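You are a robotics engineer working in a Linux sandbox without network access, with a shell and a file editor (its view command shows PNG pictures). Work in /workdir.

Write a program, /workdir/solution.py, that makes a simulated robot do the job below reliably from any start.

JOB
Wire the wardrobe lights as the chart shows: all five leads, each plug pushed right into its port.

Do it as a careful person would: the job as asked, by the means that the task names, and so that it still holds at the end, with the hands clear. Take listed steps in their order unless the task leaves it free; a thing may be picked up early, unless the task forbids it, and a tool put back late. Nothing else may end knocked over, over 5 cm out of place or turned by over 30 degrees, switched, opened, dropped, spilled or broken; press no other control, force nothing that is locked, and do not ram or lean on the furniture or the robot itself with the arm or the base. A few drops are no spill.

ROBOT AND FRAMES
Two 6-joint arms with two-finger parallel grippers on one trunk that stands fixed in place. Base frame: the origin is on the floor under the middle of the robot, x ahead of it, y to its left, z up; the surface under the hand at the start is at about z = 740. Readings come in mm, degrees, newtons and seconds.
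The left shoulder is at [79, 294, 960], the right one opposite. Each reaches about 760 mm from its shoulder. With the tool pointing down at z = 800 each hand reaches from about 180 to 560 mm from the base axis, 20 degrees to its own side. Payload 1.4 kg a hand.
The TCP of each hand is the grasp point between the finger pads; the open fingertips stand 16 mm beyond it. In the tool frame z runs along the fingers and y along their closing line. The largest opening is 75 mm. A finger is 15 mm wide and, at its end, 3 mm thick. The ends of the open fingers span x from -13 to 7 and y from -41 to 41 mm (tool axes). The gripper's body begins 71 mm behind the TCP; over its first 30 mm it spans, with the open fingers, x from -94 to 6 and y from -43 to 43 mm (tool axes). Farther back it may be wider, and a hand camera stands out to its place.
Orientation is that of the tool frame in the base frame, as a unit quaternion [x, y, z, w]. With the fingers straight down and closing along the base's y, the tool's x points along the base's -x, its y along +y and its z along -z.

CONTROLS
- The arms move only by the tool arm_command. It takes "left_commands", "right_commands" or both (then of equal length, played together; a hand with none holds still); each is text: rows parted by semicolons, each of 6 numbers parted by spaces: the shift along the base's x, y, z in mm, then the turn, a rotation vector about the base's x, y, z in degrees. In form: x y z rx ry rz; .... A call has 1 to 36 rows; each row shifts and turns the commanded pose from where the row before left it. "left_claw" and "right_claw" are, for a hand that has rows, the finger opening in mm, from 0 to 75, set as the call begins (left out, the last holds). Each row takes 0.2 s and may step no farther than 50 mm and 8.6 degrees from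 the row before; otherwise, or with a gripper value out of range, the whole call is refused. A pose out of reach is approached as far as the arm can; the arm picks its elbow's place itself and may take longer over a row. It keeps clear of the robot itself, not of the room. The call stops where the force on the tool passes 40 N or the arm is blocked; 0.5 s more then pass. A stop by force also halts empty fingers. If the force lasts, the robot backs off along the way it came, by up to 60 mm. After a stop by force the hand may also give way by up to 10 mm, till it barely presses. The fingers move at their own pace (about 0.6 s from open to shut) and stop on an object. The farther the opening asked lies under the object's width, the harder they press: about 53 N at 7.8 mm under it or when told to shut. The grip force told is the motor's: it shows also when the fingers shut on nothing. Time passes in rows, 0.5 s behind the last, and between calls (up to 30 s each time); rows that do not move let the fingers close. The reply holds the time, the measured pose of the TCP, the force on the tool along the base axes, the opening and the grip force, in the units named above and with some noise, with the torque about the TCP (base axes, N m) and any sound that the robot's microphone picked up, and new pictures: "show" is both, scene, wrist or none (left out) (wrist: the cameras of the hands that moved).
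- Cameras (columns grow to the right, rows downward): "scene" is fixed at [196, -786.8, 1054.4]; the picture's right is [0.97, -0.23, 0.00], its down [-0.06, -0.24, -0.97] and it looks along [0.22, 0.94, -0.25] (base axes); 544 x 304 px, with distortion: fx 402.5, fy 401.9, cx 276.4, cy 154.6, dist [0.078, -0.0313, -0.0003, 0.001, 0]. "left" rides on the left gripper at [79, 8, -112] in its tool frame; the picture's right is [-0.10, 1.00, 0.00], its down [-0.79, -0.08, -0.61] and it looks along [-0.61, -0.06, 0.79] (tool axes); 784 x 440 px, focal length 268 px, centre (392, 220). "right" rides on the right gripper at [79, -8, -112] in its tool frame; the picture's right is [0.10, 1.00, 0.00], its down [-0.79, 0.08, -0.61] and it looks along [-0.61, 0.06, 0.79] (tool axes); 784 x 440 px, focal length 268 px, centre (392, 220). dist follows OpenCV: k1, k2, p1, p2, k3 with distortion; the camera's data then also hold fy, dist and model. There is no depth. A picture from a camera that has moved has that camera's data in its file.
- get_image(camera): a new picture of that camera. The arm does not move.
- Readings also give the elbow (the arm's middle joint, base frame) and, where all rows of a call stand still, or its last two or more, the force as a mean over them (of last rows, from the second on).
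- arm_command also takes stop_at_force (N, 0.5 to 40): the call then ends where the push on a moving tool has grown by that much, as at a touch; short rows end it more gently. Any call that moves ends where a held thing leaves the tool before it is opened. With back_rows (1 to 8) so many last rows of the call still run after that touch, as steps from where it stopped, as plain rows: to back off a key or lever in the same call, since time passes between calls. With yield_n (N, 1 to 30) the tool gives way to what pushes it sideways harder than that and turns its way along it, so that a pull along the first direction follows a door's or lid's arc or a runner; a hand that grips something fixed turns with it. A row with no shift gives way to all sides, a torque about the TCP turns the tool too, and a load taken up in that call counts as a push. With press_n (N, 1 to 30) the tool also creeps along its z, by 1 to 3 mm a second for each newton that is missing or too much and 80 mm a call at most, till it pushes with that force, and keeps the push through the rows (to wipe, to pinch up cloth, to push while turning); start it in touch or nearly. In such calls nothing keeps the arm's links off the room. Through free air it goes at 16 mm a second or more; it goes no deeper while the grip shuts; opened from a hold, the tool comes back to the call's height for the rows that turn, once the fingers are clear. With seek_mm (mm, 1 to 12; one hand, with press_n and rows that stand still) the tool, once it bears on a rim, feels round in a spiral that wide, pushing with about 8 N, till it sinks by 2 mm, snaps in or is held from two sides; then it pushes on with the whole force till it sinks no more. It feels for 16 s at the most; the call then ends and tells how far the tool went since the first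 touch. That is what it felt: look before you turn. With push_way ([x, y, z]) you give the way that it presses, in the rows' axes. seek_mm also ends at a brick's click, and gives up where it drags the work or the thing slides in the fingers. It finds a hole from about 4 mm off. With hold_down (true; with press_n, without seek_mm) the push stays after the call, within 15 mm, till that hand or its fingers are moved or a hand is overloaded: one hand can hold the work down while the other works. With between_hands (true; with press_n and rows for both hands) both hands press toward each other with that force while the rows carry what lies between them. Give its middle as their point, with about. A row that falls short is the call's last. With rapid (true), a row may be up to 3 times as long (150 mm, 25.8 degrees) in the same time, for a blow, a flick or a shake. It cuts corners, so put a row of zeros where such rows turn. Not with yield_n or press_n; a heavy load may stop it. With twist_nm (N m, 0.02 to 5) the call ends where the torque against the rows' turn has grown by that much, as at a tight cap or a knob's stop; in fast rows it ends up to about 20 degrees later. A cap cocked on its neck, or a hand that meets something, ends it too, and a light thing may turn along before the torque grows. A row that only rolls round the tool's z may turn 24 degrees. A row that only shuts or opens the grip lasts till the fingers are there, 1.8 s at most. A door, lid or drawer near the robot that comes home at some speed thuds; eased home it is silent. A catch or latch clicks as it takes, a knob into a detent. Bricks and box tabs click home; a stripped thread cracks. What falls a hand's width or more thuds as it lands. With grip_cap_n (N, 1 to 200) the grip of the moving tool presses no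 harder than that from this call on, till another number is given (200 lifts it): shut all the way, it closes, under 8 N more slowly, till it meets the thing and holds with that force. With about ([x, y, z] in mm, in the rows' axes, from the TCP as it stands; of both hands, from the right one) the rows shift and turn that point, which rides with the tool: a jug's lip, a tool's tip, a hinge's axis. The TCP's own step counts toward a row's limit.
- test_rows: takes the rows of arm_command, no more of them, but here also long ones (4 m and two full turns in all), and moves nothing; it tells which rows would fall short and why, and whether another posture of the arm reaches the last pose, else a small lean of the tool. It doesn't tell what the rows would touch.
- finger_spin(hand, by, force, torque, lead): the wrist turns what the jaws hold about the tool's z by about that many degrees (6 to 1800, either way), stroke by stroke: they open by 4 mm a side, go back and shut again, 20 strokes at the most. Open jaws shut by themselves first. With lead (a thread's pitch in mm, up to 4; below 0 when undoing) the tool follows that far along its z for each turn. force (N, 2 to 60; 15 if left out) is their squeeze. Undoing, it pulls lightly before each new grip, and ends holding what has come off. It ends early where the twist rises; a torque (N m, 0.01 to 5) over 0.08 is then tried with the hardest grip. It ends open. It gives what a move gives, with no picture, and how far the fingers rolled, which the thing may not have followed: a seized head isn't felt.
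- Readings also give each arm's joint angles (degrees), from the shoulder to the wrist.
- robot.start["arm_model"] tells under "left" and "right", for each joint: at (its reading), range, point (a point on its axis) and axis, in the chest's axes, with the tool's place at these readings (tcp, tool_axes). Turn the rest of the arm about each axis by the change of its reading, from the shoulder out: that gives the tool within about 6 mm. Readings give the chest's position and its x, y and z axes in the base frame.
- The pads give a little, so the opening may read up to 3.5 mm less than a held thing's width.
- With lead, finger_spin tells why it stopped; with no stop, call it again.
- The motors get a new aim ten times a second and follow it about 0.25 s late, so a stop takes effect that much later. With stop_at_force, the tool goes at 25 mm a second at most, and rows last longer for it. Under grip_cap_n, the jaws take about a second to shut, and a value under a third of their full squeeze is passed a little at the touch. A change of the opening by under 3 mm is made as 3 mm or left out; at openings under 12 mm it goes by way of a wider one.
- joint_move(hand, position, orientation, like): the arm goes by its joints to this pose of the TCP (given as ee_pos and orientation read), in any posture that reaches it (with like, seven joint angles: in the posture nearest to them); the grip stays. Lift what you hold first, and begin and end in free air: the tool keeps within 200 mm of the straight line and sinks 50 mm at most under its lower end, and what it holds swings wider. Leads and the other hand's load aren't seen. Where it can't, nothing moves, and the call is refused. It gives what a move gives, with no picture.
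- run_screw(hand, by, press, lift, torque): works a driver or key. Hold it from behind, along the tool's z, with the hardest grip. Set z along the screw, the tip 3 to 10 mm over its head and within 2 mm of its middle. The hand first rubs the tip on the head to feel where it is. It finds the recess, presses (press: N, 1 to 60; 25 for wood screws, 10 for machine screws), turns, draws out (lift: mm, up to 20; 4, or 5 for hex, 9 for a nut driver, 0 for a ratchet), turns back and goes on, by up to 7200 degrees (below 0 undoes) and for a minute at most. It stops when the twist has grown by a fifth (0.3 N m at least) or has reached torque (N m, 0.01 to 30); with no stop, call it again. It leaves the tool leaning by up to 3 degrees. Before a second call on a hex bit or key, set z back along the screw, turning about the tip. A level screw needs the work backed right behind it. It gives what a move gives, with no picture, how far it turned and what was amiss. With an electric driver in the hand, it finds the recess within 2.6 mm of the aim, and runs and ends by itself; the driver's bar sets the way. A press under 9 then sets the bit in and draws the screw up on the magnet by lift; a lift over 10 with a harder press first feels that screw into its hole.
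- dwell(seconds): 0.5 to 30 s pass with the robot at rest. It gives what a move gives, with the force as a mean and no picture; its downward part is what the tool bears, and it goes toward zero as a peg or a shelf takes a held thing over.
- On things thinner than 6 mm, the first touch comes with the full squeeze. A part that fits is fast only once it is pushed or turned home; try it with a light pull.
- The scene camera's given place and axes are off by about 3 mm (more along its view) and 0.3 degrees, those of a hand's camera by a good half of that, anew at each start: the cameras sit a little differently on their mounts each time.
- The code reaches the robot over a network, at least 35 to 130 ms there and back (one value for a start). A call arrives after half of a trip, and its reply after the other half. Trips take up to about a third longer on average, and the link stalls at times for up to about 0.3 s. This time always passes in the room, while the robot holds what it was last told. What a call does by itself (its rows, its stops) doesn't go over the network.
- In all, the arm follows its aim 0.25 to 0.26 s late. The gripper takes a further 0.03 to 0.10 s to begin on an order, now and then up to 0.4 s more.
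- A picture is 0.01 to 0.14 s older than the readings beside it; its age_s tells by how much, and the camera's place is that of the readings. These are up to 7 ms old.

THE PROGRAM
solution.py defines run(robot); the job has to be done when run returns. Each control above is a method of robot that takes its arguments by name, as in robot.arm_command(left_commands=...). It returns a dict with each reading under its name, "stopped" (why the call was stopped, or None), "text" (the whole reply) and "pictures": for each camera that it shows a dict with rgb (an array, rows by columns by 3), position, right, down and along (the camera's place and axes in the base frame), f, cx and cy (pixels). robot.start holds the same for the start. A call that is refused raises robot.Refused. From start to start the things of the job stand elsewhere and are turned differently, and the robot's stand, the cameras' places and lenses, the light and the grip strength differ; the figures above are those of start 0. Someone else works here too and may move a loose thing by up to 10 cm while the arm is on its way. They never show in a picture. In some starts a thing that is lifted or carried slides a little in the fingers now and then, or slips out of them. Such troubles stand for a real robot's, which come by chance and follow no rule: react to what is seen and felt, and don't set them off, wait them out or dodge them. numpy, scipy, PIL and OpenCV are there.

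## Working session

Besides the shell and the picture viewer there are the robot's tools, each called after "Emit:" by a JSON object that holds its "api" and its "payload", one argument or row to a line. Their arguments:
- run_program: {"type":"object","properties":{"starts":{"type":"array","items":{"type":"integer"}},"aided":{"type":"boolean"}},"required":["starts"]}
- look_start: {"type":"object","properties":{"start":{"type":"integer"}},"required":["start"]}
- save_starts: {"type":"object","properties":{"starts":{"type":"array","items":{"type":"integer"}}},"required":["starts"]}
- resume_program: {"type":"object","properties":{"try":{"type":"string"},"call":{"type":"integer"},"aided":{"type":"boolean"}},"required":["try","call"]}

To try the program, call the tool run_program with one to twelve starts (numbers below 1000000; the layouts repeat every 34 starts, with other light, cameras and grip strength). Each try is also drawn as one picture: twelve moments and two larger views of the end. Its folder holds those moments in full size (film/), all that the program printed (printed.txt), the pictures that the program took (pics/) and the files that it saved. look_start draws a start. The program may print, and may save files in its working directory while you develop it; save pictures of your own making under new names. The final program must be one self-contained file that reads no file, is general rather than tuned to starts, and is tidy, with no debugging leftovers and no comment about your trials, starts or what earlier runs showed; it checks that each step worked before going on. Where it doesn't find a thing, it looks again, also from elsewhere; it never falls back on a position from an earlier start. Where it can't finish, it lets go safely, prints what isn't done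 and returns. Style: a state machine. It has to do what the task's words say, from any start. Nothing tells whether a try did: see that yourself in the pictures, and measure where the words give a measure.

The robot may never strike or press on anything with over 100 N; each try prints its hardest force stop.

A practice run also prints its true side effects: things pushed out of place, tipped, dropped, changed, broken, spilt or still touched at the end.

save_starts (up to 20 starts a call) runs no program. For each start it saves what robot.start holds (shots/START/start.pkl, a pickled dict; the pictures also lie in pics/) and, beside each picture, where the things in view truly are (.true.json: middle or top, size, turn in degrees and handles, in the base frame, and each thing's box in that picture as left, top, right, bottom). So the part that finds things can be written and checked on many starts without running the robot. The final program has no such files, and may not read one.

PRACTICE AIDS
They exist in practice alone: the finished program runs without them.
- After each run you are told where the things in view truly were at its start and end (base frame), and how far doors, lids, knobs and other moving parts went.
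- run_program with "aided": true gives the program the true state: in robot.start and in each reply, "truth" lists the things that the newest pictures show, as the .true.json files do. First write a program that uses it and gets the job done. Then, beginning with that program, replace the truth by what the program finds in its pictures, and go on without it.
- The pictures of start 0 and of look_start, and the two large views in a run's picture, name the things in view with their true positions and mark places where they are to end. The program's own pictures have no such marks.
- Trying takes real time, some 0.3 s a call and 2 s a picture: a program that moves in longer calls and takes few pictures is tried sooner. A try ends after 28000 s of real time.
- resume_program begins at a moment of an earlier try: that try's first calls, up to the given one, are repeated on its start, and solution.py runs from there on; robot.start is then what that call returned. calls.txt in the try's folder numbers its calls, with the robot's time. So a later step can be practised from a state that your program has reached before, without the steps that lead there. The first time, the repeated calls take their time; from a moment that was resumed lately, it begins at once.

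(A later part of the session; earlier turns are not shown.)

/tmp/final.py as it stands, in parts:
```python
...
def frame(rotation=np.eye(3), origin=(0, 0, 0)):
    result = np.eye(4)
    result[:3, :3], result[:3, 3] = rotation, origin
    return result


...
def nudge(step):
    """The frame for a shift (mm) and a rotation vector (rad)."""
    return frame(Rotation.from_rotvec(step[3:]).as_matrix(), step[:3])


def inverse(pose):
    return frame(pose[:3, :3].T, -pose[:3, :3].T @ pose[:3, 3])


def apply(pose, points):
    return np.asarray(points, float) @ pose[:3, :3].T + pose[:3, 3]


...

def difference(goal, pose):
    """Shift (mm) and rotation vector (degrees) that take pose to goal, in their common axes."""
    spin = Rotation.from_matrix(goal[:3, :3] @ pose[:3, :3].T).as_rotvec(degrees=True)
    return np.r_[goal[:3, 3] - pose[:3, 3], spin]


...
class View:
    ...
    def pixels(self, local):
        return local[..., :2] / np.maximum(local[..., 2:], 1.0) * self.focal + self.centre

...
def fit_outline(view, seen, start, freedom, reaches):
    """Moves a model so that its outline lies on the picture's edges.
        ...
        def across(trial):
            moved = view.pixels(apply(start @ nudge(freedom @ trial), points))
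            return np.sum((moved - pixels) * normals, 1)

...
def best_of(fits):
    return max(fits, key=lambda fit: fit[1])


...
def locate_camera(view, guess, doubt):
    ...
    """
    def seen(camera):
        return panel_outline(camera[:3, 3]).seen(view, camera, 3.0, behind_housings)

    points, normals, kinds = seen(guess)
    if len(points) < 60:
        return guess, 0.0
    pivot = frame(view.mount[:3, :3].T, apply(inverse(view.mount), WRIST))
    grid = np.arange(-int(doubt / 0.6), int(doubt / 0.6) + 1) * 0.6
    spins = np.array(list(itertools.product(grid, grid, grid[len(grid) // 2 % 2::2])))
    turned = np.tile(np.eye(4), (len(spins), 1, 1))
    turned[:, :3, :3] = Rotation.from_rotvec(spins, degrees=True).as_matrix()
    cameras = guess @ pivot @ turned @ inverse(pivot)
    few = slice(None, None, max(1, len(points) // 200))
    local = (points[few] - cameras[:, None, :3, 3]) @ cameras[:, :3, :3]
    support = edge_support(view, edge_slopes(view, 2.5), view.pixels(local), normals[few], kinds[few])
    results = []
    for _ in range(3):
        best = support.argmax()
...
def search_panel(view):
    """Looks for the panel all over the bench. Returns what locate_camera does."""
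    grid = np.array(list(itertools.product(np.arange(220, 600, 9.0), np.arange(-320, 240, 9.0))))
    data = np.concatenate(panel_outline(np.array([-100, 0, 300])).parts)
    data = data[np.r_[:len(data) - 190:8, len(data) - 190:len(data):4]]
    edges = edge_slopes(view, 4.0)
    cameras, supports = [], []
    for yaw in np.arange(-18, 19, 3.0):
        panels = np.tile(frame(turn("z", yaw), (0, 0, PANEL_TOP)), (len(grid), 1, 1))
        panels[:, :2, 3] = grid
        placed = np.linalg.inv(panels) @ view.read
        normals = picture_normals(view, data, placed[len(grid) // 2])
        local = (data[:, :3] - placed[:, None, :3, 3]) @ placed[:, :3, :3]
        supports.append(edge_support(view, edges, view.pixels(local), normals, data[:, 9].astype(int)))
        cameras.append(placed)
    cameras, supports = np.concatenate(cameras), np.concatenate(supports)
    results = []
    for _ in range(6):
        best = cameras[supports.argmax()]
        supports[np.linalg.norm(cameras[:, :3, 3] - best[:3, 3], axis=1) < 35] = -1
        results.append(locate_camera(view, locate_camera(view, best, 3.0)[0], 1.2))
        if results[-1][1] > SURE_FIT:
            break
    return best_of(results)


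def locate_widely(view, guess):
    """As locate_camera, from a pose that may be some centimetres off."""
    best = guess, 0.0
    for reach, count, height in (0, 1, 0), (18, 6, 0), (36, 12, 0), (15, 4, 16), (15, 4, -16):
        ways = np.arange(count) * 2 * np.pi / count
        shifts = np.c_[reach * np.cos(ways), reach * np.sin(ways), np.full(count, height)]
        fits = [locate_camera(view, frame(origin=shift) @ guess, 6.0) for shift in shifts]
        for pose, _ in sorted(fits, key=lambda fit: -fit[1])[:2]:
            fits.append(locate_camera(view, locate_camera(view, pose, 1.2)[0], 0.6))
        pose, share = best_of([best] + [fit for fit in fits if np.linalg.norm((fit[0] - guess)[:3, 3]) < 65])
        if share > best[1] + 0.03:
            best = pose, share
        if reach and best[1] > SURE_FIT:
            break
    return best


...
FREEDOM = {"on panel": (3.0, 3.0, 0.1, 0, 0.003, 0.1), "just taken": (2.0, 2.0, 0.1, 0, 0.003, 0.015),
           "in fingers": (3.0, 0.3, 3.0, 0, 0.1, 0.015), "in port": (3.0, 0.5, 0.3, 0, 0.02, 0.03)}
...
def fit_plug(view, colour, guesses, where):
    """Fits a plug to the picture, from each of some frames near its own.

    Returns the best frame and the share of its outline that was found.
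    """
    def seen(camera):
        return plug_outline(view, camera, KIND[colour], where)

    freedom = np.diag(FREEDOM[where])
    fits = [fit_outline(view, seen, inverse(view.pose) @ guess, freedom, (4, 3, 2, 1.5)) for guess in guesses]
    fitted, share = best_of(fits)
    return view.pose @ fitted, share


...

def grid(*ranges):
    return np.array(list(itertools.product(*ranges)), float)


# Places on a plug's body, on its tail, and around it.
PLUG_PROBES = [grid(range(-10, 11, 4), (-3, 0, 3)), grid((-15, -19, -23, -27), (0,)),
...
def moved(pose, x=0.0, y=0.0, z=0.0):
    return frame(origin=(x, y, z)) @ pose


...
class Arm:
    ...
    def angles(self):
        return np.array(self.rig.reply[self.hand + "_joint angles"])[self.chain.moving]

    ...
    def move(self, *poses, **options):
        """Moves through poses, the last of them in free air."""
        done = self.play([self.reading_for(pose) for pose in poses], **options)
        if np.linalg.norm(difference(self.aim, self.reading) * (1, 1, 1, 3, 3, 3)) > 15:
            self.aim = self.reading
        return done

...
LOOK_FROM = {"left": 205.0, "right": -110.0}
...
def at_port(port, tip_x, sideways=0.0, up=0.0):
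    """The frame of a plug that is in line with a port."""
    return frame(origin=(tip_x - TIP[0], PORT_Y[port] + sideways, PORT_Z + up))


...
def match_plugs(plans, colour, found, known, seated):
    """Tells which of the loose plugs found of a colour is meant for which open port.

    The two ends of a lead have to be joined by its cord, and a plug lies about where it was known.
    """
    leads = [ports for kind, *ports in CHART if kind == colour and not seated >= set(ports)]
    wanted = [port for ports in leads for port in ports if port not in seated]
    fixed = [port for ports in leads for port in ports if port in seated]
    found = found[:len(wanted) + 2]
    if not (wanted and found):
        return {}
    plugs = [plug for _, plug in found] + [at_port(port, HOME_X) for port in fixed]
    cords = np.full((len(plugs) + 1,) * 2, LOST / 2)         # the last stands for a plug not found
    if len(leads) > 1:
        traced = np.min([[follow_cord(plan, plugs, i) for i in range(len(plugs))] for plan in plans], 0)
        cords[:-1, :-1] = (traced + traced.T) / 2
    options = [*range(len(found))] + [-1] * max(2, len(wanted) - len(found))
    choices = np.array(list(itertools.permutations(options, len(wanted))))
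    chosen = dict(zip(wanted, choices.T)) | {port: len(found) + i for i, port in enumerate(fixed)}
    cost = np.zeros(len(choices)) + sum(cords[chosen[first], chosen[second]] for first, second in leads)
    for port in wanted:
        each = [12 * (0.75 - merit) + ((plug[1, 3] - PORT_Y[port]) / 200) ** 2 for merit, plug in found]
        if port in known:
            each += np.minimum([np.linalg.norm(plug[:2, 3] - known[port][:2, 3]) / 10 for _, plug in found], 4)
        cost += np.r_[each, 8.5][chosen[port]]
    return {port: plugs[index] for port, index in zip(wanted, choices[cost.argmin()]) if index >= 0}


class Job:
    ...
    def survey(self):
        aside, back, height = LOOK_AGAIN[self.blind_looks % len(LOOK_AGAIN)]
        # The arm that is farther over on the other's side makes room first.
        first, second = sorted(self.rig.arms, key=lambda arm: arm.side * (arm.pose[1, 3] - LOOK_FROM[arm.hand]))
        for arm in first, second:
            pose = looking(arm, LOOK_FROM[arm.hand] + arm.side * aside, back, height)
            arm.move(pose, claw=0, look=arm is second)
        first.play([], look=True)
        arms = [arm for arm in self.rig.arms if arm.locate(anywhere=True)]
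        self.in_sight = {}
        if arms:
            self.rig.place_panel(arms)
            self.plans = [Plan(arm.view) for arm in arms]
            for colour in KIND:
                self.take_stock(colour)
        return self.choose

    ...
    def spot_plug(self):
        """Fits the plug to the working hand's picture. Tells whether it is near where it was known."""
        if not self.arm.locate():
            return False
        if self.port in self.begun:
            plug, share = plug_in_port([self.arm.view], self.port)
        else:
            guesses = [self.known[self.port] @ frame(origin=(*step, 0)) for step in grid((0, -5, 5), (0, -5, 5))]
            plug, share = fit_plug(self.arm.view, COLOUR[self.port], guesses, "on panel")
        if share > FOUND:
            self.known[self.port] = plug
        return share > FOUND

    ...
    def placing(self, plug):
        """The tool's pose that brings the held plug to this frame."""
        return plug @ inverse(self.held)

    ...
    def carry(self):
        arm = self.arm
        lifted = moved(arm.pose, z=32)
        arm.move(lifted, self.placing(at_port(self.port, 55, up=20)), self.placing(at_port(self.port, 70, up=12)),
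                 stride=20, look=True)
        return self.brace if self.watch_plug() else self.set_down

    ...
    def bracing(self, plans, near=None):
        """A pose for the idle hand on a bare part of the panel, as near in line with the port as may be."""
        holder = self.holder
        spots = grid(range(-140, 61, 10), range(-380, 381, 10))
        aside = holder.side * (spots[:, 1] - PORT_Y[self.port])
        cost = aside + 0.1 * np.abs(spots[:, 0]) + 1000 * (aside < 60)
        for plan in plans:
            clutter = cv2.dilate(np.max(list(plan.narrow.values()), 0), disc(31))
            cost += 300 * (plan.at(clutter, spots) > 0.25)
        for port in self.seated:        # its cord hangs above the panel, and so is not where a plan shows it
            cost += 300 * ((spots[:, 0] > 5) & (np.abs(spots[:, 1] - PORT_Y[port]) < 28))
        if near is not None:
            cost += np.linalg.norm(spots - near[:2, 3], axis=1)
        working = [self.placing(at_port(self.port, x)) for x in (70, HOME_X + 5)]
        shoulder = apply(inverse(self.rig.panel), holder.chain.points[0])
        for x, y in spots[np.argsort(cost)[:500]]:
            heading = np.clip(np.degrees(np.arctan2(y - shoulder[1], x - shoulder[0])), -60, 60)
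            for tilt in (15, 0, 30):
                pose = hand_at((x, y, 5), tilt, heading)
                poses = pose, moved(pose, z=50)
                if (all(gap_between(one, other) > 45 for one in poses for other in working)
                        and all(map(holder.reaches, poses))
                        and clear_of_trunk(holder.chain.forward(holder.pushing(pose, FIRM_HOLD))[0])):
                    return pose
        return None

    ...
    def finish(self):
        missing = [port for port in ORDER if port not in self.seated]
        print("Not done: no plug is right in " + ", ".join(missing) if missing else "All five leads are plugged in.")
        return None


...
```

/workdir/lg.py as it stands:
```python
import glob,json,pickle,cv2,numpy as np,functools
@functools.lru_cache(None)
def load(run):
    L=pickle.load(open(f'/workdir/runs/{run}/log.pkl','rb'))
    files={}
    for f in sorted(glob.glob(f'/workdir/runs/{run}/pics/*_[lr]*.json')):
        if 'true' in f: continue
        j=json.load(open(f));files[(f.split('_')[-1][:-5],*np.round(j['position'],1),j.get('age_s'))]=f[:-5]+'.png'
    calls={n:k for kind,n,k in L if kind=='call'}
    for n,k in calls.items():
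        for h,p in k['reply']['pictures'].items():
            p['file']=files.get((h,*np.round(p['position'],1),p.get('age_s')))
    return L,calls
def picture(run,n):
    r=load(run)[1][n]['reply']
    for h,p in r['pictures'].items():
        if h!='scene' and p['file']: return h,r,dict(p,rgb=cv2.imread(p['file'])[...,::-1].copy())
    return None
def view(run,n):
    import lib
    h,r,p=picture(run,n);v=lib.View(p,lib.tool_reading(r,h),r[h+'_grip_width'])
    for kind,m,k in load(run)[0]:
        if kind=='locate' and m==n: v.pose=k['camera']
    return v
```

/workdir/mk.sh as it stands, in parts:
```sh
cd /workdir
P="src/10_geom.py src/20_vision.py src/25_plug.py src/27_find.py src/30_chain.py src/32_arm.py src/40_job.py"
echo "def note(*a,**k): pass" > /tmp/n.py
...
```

```bash
cd /workdir && cp lib.py lib_old.py && python3 - <<'P'
def sub(p,a,b):
    s=open(p).read();assert s.count(a)==1,(p,a,s.count(a));open(p,'w').write(s.replace(a,b))
V='src/20_vision.py';J='src/40_job.py';F='src/27_find.py';A='src/32_arm.py'
sub(V,'''            moved = view.pixels(apply(start @ nudge(freedom @ trial), points))
            return np.sum((moved - pixels) * normals, 1)''','''            nudged = view.pixels(apply(start @ nudge(freedom @ trial), points))
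            return np.sum((nudged - pixels) * normals, 1)''')
sub(V,'''    grid = np.arange(-int(doubt / 0.6), int(doubt / 0.6) + 1) * 0.6
    spins = np.array(list(itertools.product(grid, grid, grid[len(grid) // 2 % 2::2])))
''','''    angles = np.arange(-int(doubt / 0.6), int(doubt / 0.6) + 1) * 0.6
    spins = grid(angles, angles, angles[len(angles) // 2 % 2::2])
''')
sub(V,'''    grid = np.array(list(itertools.product(np.arange(220, 600, 9.0), np.arange(-320, 240, 9.0))))
''','''    places = grid(range(220, 600, 9), range(-320, 240, 9))
''')
sub(V,"(len(grid), 1, 1))\n        panels[:, :2, 3] = grid","(len(places), 1, 1))\n        panels[:, :2, 3] = places")
sub(V,"placed[len(grid) // 2]","placed[len(places) // 2]")
sub(F,'''def grid(*ranges):
    return np.array(list(itertools.product(*ranges)), float)


''','')
sub('src/10_geom.py','''def difference(goal, pose):''','''def grid(*ranges):
    return np.array(list(itertools.product(*ranges)), float)


def difference(goal, pose):''')
sub(V,'''        pose, share = best_of([best] + [fit for fit in fits if np.linalg.norm((fit[0] - guess)[:3, 3]) < 65])
''','''        near = [fit for fit in fits if np.linalg.norm(fit[0][:3, 3] - guess[:3, 3]) < 65]
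        pose, share = best_of([best, *near])
''')
sub('src/25_plug.py','''    freedom = np.diag(FREEDOM[where])
    fits = [fit_outline(view, seen, inverse(view.pose) @ guess, freedom, (4, 3, 2, 1.5)) for guess in guesses]
    fitted, share = best_of(fits)
''','''    freedom = np.diag(FREEDOM[where])
    fitted, share = best_of(fit_outline(view, seen, inverse(view.pose) @ guess, freedom, (4, 3, 2, 1.5))
                            for guess in guesses)
''')
sub(J,'''            each += np.minimum([np.linalg.norm(plug[:2, 3] - known[port][:2, 3]) / 10 for _, plug in found], 4)
''','''            ways = [np.linalg.norm(plug[:2, 3] - known[port][:2, 3]) for _, plug in found]
            each += np.minimum(ways, 40) / 10
''')
sub(J,'''        first, second = sorted(self.rig.arms, key=lambda arm: arm.side * (arm.pose[1, 3] - LOOK_FROM[arm.hand]))
''','''        first, second = sorted(self.rig.arms,
                               key=lambda arm: arm.side * (arm.pose[1, 3] - LOOK_FROM[arm.hand]))
''')
sub(J,'''            guesses = [self.known[self.port] @ frame(origin=(*step, 0)) for step in grid((0, -5, 5), (0, -5, 5))]
''','''            steps = grid((0, -5, 5), (0, -5, 5), (0,))
            guesses = [self.known[self.port] @ frame(origin=step) for step in steps]
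''')
sub(J,'''        lifted = moved(arm.pose, z=32)
        arm.move(lifted, self.placing(at_port(self.port, 55, up=20)), self.placing(at_port(self.port, 70, up=12)),
                 stride=20, look=True)
''','''        way = [self.placing(at_port(self.port, x, up=up)) for x, up in ((55, 20), (70, 12))]
        arm.move(moved(arm.pose, z=32), *way, stride=20, look=True)
''')
sub(J,"# its cord hangs above the panel, and so is not where a plan shows it","# its cord hangs above the panel, so a plan misplaces it")
sub(J,'''        print("Not done: no plug is right in " + ", ".join(missing) if missing else "All five leads are plugged in.")
''','''        if missing:
            print("Not done: no plug is right in " + ", ".join(missing))
        else:
            print("All five leads are plugged in.")
''')
P
sh mk.sh "LIMIT=11;MAXCALLS=600" && python3 mkfinal.py /tmp/final.py && cat > t46.py <<'P'
import lg,numpy as np,lib,lib_old
for run,n in ('025_start23808',2),('025_start23808',23),('020_start15472',116):
    for m in range(n,n+3):
        try: v=lg.view(run,m);break
        except Exception: pass
    g=lib.frame(origin=(8,-9,3))@v.pose
    for f,a in ('search_panel',()),('locate_camera',(g,3.0)),('locate_widely',(g,)):
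        r=[getattr(M,f)(v,*a) for M in (lib,lib_old)];print(f,np.abs(r[0][0]-r[1][0]).max(),r[0][1],r[1][1])
P
python3 t46.py; sed -n '/^# The job/,$p' /tmp/final.py | sed -n '1,30p'
```

```text
1275 lines; longest 108
# The job
# ----------------------------------------------------------------------------------------------
CHART = [("red", "DRIVER OUT", "SWITCH IN"), ("black", "SWITCH OUT", "SPLITTER IN")]
CHART += [("white", f"SPLITTER {number}", f"LIGHT {number}") for number in (1, 2, 3)]
COLOUR = {port: colour for colour, *ports in CHART for port in ports}
# In this order the plugs clear the way to the ports for one another.
ORDER = ["SPLITTER 1", "SPLITTER IN", "SWITCH OUT", "DRIVER OUT", "SWITCH IN",
         "LIGHT 1", "SPLITTER 2", "LIGHT 3", "SPLITTER 3", "LIGHT 2"]
HOME_X = FACE_X + BARREL                # of the tip of a plug that is right in
LOOK_FROM = {"left": 205.0, "right": -110.0}
LOOK_AGAIN = [(0, 0, 305), (60, -30, 340), (-50, 40, 290), (120, -60, 350)]    # aside, ahead, height
HOLD_DOWN = np.array([-7.0, 0, -16])    # N, on the panel by the idle hand
FIRM_HOLD = 1.25 * HOLD_DOWN            # for as long as a push lasts
LEAST_LEAD = 30.0                       # of the command over a hand that bears on the panel
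LONGEST_LEAD = 105.0                    # with more of it at rest, the arm counts as blocked
# Where to feel for a port, in turn: to its left and above it.
PROBES = [(0, 0.7), (0, 0.7), (0, 2.2), (0, -1), (1.5, 0.7), (-1.5, 0.7)]
PUSHES = [(22, 0, 0), (24, 0, -4), (26, 0, 3)]          # N; the later ones free a plug that has wedged
FOUND = 0.42                            # share of a plug's outline that shows it to be there
ATTEMPTS = 6


def at_port(port, tip_x, sideways=0.0, up=0.0):
    """The frame of a plug that is in line with a port."""
    return frame(origin=(tip_x - TIP[0], PORT_Y[port] + sideways, PORT_Z + up))


def setback(tilt):
    """How far behind its middle to take a plug, for the fingers' sloping front to clear the housing."""
    return 9 + 0.35 * (20 - tilt)Traceback (most recent call last):
  File "/workdir/t46.py", line 6, in <module>
    g=lib.frame(origin=(8,-9,3))@v.pose
      ~~~~~~~~~~~~~~~~~~~~~~~~~~^~~~~~~
ValueError: matmul: Input operand 1 does not have enough dimensions (has 0, gufunc core with signature (n?,k),(k,m?)->(n?,m?) requires 1)
```

```bash
cd /workdir && cat > t46.py <<'P'
import lg,numpy as np,lib,lib_old
for run,n in ('025_start23808',4),('025_start23808',46),('020_start15472',116):
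    for m in range(n,n+6):
        try:
            v=lg.view(run,m)
            if v.pose is not None: break
        except Exception: pass
    g=lib.frame(origin=(8,-9,3))@v.pose
    for f,a in ('search_panel',()),('locate_camera',(g,3.0)),('locate_widely',(g,)):
        r=[getattr(M,f)(v,*a) for M in (lib,lib_old)];print(f,np.abs(r[0][0]-r[1][0]).max(),r[0][1],r[1][1])
P
python3 t46.py && cp /tmp/final.py solution.py && cp /tmp/final.py final_v1.py && python3 -c "import solution"
```

```text
search_panel 0.0 0.6564756 0.6564756
locate_camera 0.0 0.6515068 0.6515068
locate_widely 0.0 0.6618196 0.6618196
search_panel 0.0 0.76511663 0.76511663
locate_camera 0.0 0.088916 0.088916
locate_widely 0.0 0.18306655 0.18306655
search_panel 0.0 0.54126626 0.54126626
locate_camera 0.0 0.5351666 0.5351666
locate_widely 0.0 0.5351666 0.5351666
```

Emit:
{"api": "run_program", "payload": {
  "starts": [40805,52713]
}}

```text
start 40805: the program ran to its end; ended at 727 s after 208 calls; force stops 0; side effects: none; picture: runs/027_start40805/film.png
truly, at the start (base frame, mm): red light lead middle [289.0, 188.0, 758.0]; red barrel plug middle [364.0, 230.0, 760.0], turned -88.0 degrees; red barrel plug middle [367.0, 150.0, 760.0], turned -88.0 degrees; black light lead middle [293.0, 68.0, 758.0]; black barrel plug middle [369.0, 110.0, 760.0], turned -88.0 degrees; black barrel plug middle [372.0, 30.0, 760.0], turned -88.0 degrees; white light lead middle [270.0, -78.0, 757.0]; white barrel plug middle [373.0, -13.0, 760.0], turned -88.0 degrees; white barrel plug middle [377.0, -137.0, 760.0], turned -88.0 degrees; white light lead middle [276.0, -248.0, 757.0]; white barrel plug middle [379.0, -183.0, 760.0], turned -88.0 degrees; white barrel plug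 middle [383.0, -307.0, 760.0], turned -88.0 degrees; white light lead middle [282.0, -418.0, 757.0]; white barrel plug middle [385.0, -353.0, 760.0], turned -88.0 degrees; white barrel plug middle [389.0, -476.0, 760.0], turned -88.0 degrees; wardrobe light panel middle [347.0, -136.0, 763.0], turned -88.0 degrees
truly, at the end (base frame, mm): red light lead middle [337.0, 134.0, 764.0]; red barrel plug middle [411.0, 187.0, 773.0], turned -88.0 degrees; red barrel plug middle [414.0, 87.0, 773.0], turned -88.0 degrees; black light lead middle [342.0, -6.0, 765.0]; black barrel plug middle [416.0, 47.0, 773.0], turned -88.0 degrees; black barrel plug middle [419.0, -53.0, 773.0], turned -88.0 degrees; white light lead middle [323.0, -187.0, 763.0]; white barrel plug middle [421.0, -93.0, 773.0], turned -87.0 degrees; white barrel plug middle [427.0, -273.0, 773.0], turned -88.0 degrees; white light lead middle [334.0, -251.0, 763.0]; white barrel plug middle [422.0, -133.0, 773.0], turned -88.0 degrees; white barrel plug middle [431.0, -368.0, 773.0], turned -88.0 degrees; white light lead middle [352.0, -321.0, 767.0]; white barrel plug middle [424.0, -173.0, 773.0], turned -87.0 degrees; white barrel plug middle [434.0, -463.0, 773.0], turned -89.0 degrees; wardrobe light panel middle [347.0, -136.0, 763.0], turned -88.0 degrees
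All five leads are plugged in.

start 52713: the program ran to its end; ended at 714 s after 210 calls; force stops 0; side effects: none; picture: runs/027_start52713/film.png
truly, at the start (base frame, mm): red light lead middle [330.0, 294.0, 758.0]; red barrel plug middle [406.0, 335.0, 760.0], turned -89.0 degrees; red barrel plug middle [408.0, 255.0, 760.0], turned -89.0 degrees; black light lead middle [332.0, 174.0, 758.0]; black barrel plug middle [408.0, 215.0, 760.0], turned -89.0 degrees; black barrel plug middle [410.0, 135.0, 760.0], turned -89.0 degrees; white light lead middle [306.0, 28.0, 757.0]; white barrel plug middle [410.0, 92.0, 760.0], turned -89.0 degrees; white barrel plug middle [413.0, -32.0, 760.0], turned -89.0 degrees; white light lead middle [309.0, -142.0, 757.0]; white barrel plug middle [413.0, -78.0, 760.0], turned -89.0 degrees; white barrel plug middle [415.0, -202.0, 760.0], turned -89.0 degrees; white light lead middle [312.0, -312.0, 757.0]; white barrel plug middle [416.0, -248.0, 760.0], turned -89.0 degrees; white barrel plug middle [418.0, -372.0, 760.0], turned -89.0 degrees; wardrobe light panel middle [382.0, -31.0, 763.0], turned -89.0 degrees
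truly, at the end (base frame, mm): red light lead middle [377.0, 240.0, 764.0]; red barrel plug middle [452.0, 291.0, 773.0], turned -88.0 degrees; red barrel plug middle [454.0, 191.0, 773.0], turned -89.0 degrees; black light lead middle [379.0, 99.0, 765.0]; black barrel plug middle [454.0, 151.0, 773.0], turned -89.0 degrees; black barrel plug middle [456.0, 51.0, 773.0], turned -89.0 degrees; white light lead middle [357.0, -82.0, 763.0]; white barrel plug middle [457.0, 11.0, 773.0], turned -88.0 degrees; white barrel plug middle [460.0, -169.0, 773.0], turned -89.0 degrees; white light lead middle [367.0, -145.0, 763.0]; white barrel plug middle [457.0, -29.0, 773.0], turned -89.0 degrees; white barrel plug middle [462.0, -264.0, 773.0], turned -89.0 degrees; white light lead middle [383.0, -215.0, 767.0]; white barrel plug middle [458.0, -69.0, 773.0], turned -89.0 degrees; white barrel plug middle [463.0, -359.0, 773.0], turned -90.0 degrees; wardrobe light panel middle [382.0, -31.0, 763.0], turned -89.0 degrees
All five leads are plugged in.
```

```bash
cd /workdir && cmp solution.py final_v1.py && wc -l solution.py && sed -n 1,60p solution.py && ls
```

```text
1274 solution.py
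"""Wires the wardrobe lights as the chart shows.

For each of the ten plugs the hand cameras find the panel and the loose plugs. One hand takes the plug
and lines it up with its port; the other holds the panel down while it is pushed in till it snaps.
The arms are soft and their readings are off, so each hand's true pose is taken from its own pictures
of the panel, and forces are made by commanding the joints beyond where they stand.
"""
import itertools

import cv2
import numpy as np
from scipy.spatial.transform import Rotation

# ----------------------------------------------------------------------------------------------
# The kit, in mm. Panel frame: x towards the port faces, y to the left, z up from the panel's top.
# ----------------------------------------------------------------------------------------------
FACE_X, PORT_Z, PORT_RADIUS = 90.0, 17.0, 2.8
PORT_Y = {"DRIVER OUT": 320.5, "SWITCH IN": 220.3, "SWITCH OUT": 180.2, "SPLITTER IN": 80.0,
          "SPLITTER 1": 40.0, "SPLITTER 2": 0.0, "SPLITTER 3": -40.0,
          "LIGHT 1": -140.0, "LIGHT 2": -235.0, "LIGHT 3": -330.0}
LIGHT_Y = [y for name, y in PORT_Y.items() if name.startswith("LIGHT")]
LENS_X, LENS_Z, LENS_RADIUS = 127.0, 22.5, 25.0
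DARK, BLUE, BRIGHT, RED = range(4)      # how a thing stands out from what is around it
HOUSINGS = [((FACE_X, 290.5, 0), (149.7, 380.4, 30.5), DARK),
            ((FACE_X, 157.7, 0), (129.6, 242.7, 30.7), BLUE),
            ((FACE_X, -62.3, 0), (134.7, 102.5, 30.7), BLUE)]
HOUSINGS += [((FACE_X, y - 12, 0), (108.0, y + 12, 29.3), DARK) for y in LIGHT_Y]
BEVEL = 1.5
PANEL_HALF = np.array([160.0, 400.0])
PANEL_TOP, PANEL_THICKNESS = 755.0, 15.0  # the top is in the base frame


def frame(rotation=np.eye(3), origin=(0, 0, 0)):
    result = np.eye(4)
    result[:3, :3], result[:3, 3] = rotation, origin
    return result


def turn(axis, degrees):
    return Rotation.from_euler(axis, degrees, degrees=True).as_matrix()


def nudge(step):
    """The frame for a shift (mm) and a rotation vector (rad)."""
    return frame(Rotation.from_rotvec(step[3:]).as_matrix(), step[:3])


def inverse(pose):
    return frame(pose[:3, :3].T, -pose[:3, :3].T @ pose[:3, 3])


def apply(pose, points):
    return np.asarray(points, float) @ pose[:3, :3].T + pose[:3, 3]


def unit(vectors):
    return vectors / (np.linalg.norm(vectors, axis=-1, keepdims=True) + 1e-12)


def grid(*ranges):
A.pkl
V.pkl
V1.pkl
ba0.py
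ba1.py
ba2.py
build.sh
chart.py
dev.py
err.pkl
final_v1.py
inst.pkl
lg.py
lib.py
lib_old.py
m1.pkl
mk.sh
mkfinal.py
mkres.py
mont.py
odd.py
ov.py
pics
plot.py
pv.py
rep.py
runs
shots
show.py
sm.py
solution.py
src
src_013
src_014
src_015
src_018
src_020
src_025
start0
startposes.pkl
summ.py
t1.py
t10.py
t11.py
t12.py
t13.py
t14.py
t15.py
t16.py
t17.py
t18.py
t19.py
t2.py
t20.py
t21.py
t22.py
t23.py
t24.py
t25.py
t26.py
t27.py
t28.py
t29.py
t3.py
t30.py
t31.py
t32.py
t33.py
t34.py
t35.py
t36.py
t37.py
t38.py
t39.py
t4.py
t40.py
t41.py
t42.py
t43.py
t44.py
t45.py
t46.py
t5.py
t6.py
t7.py
t8.py
t9.py
tr.py
util.py
v
zoom.py
```

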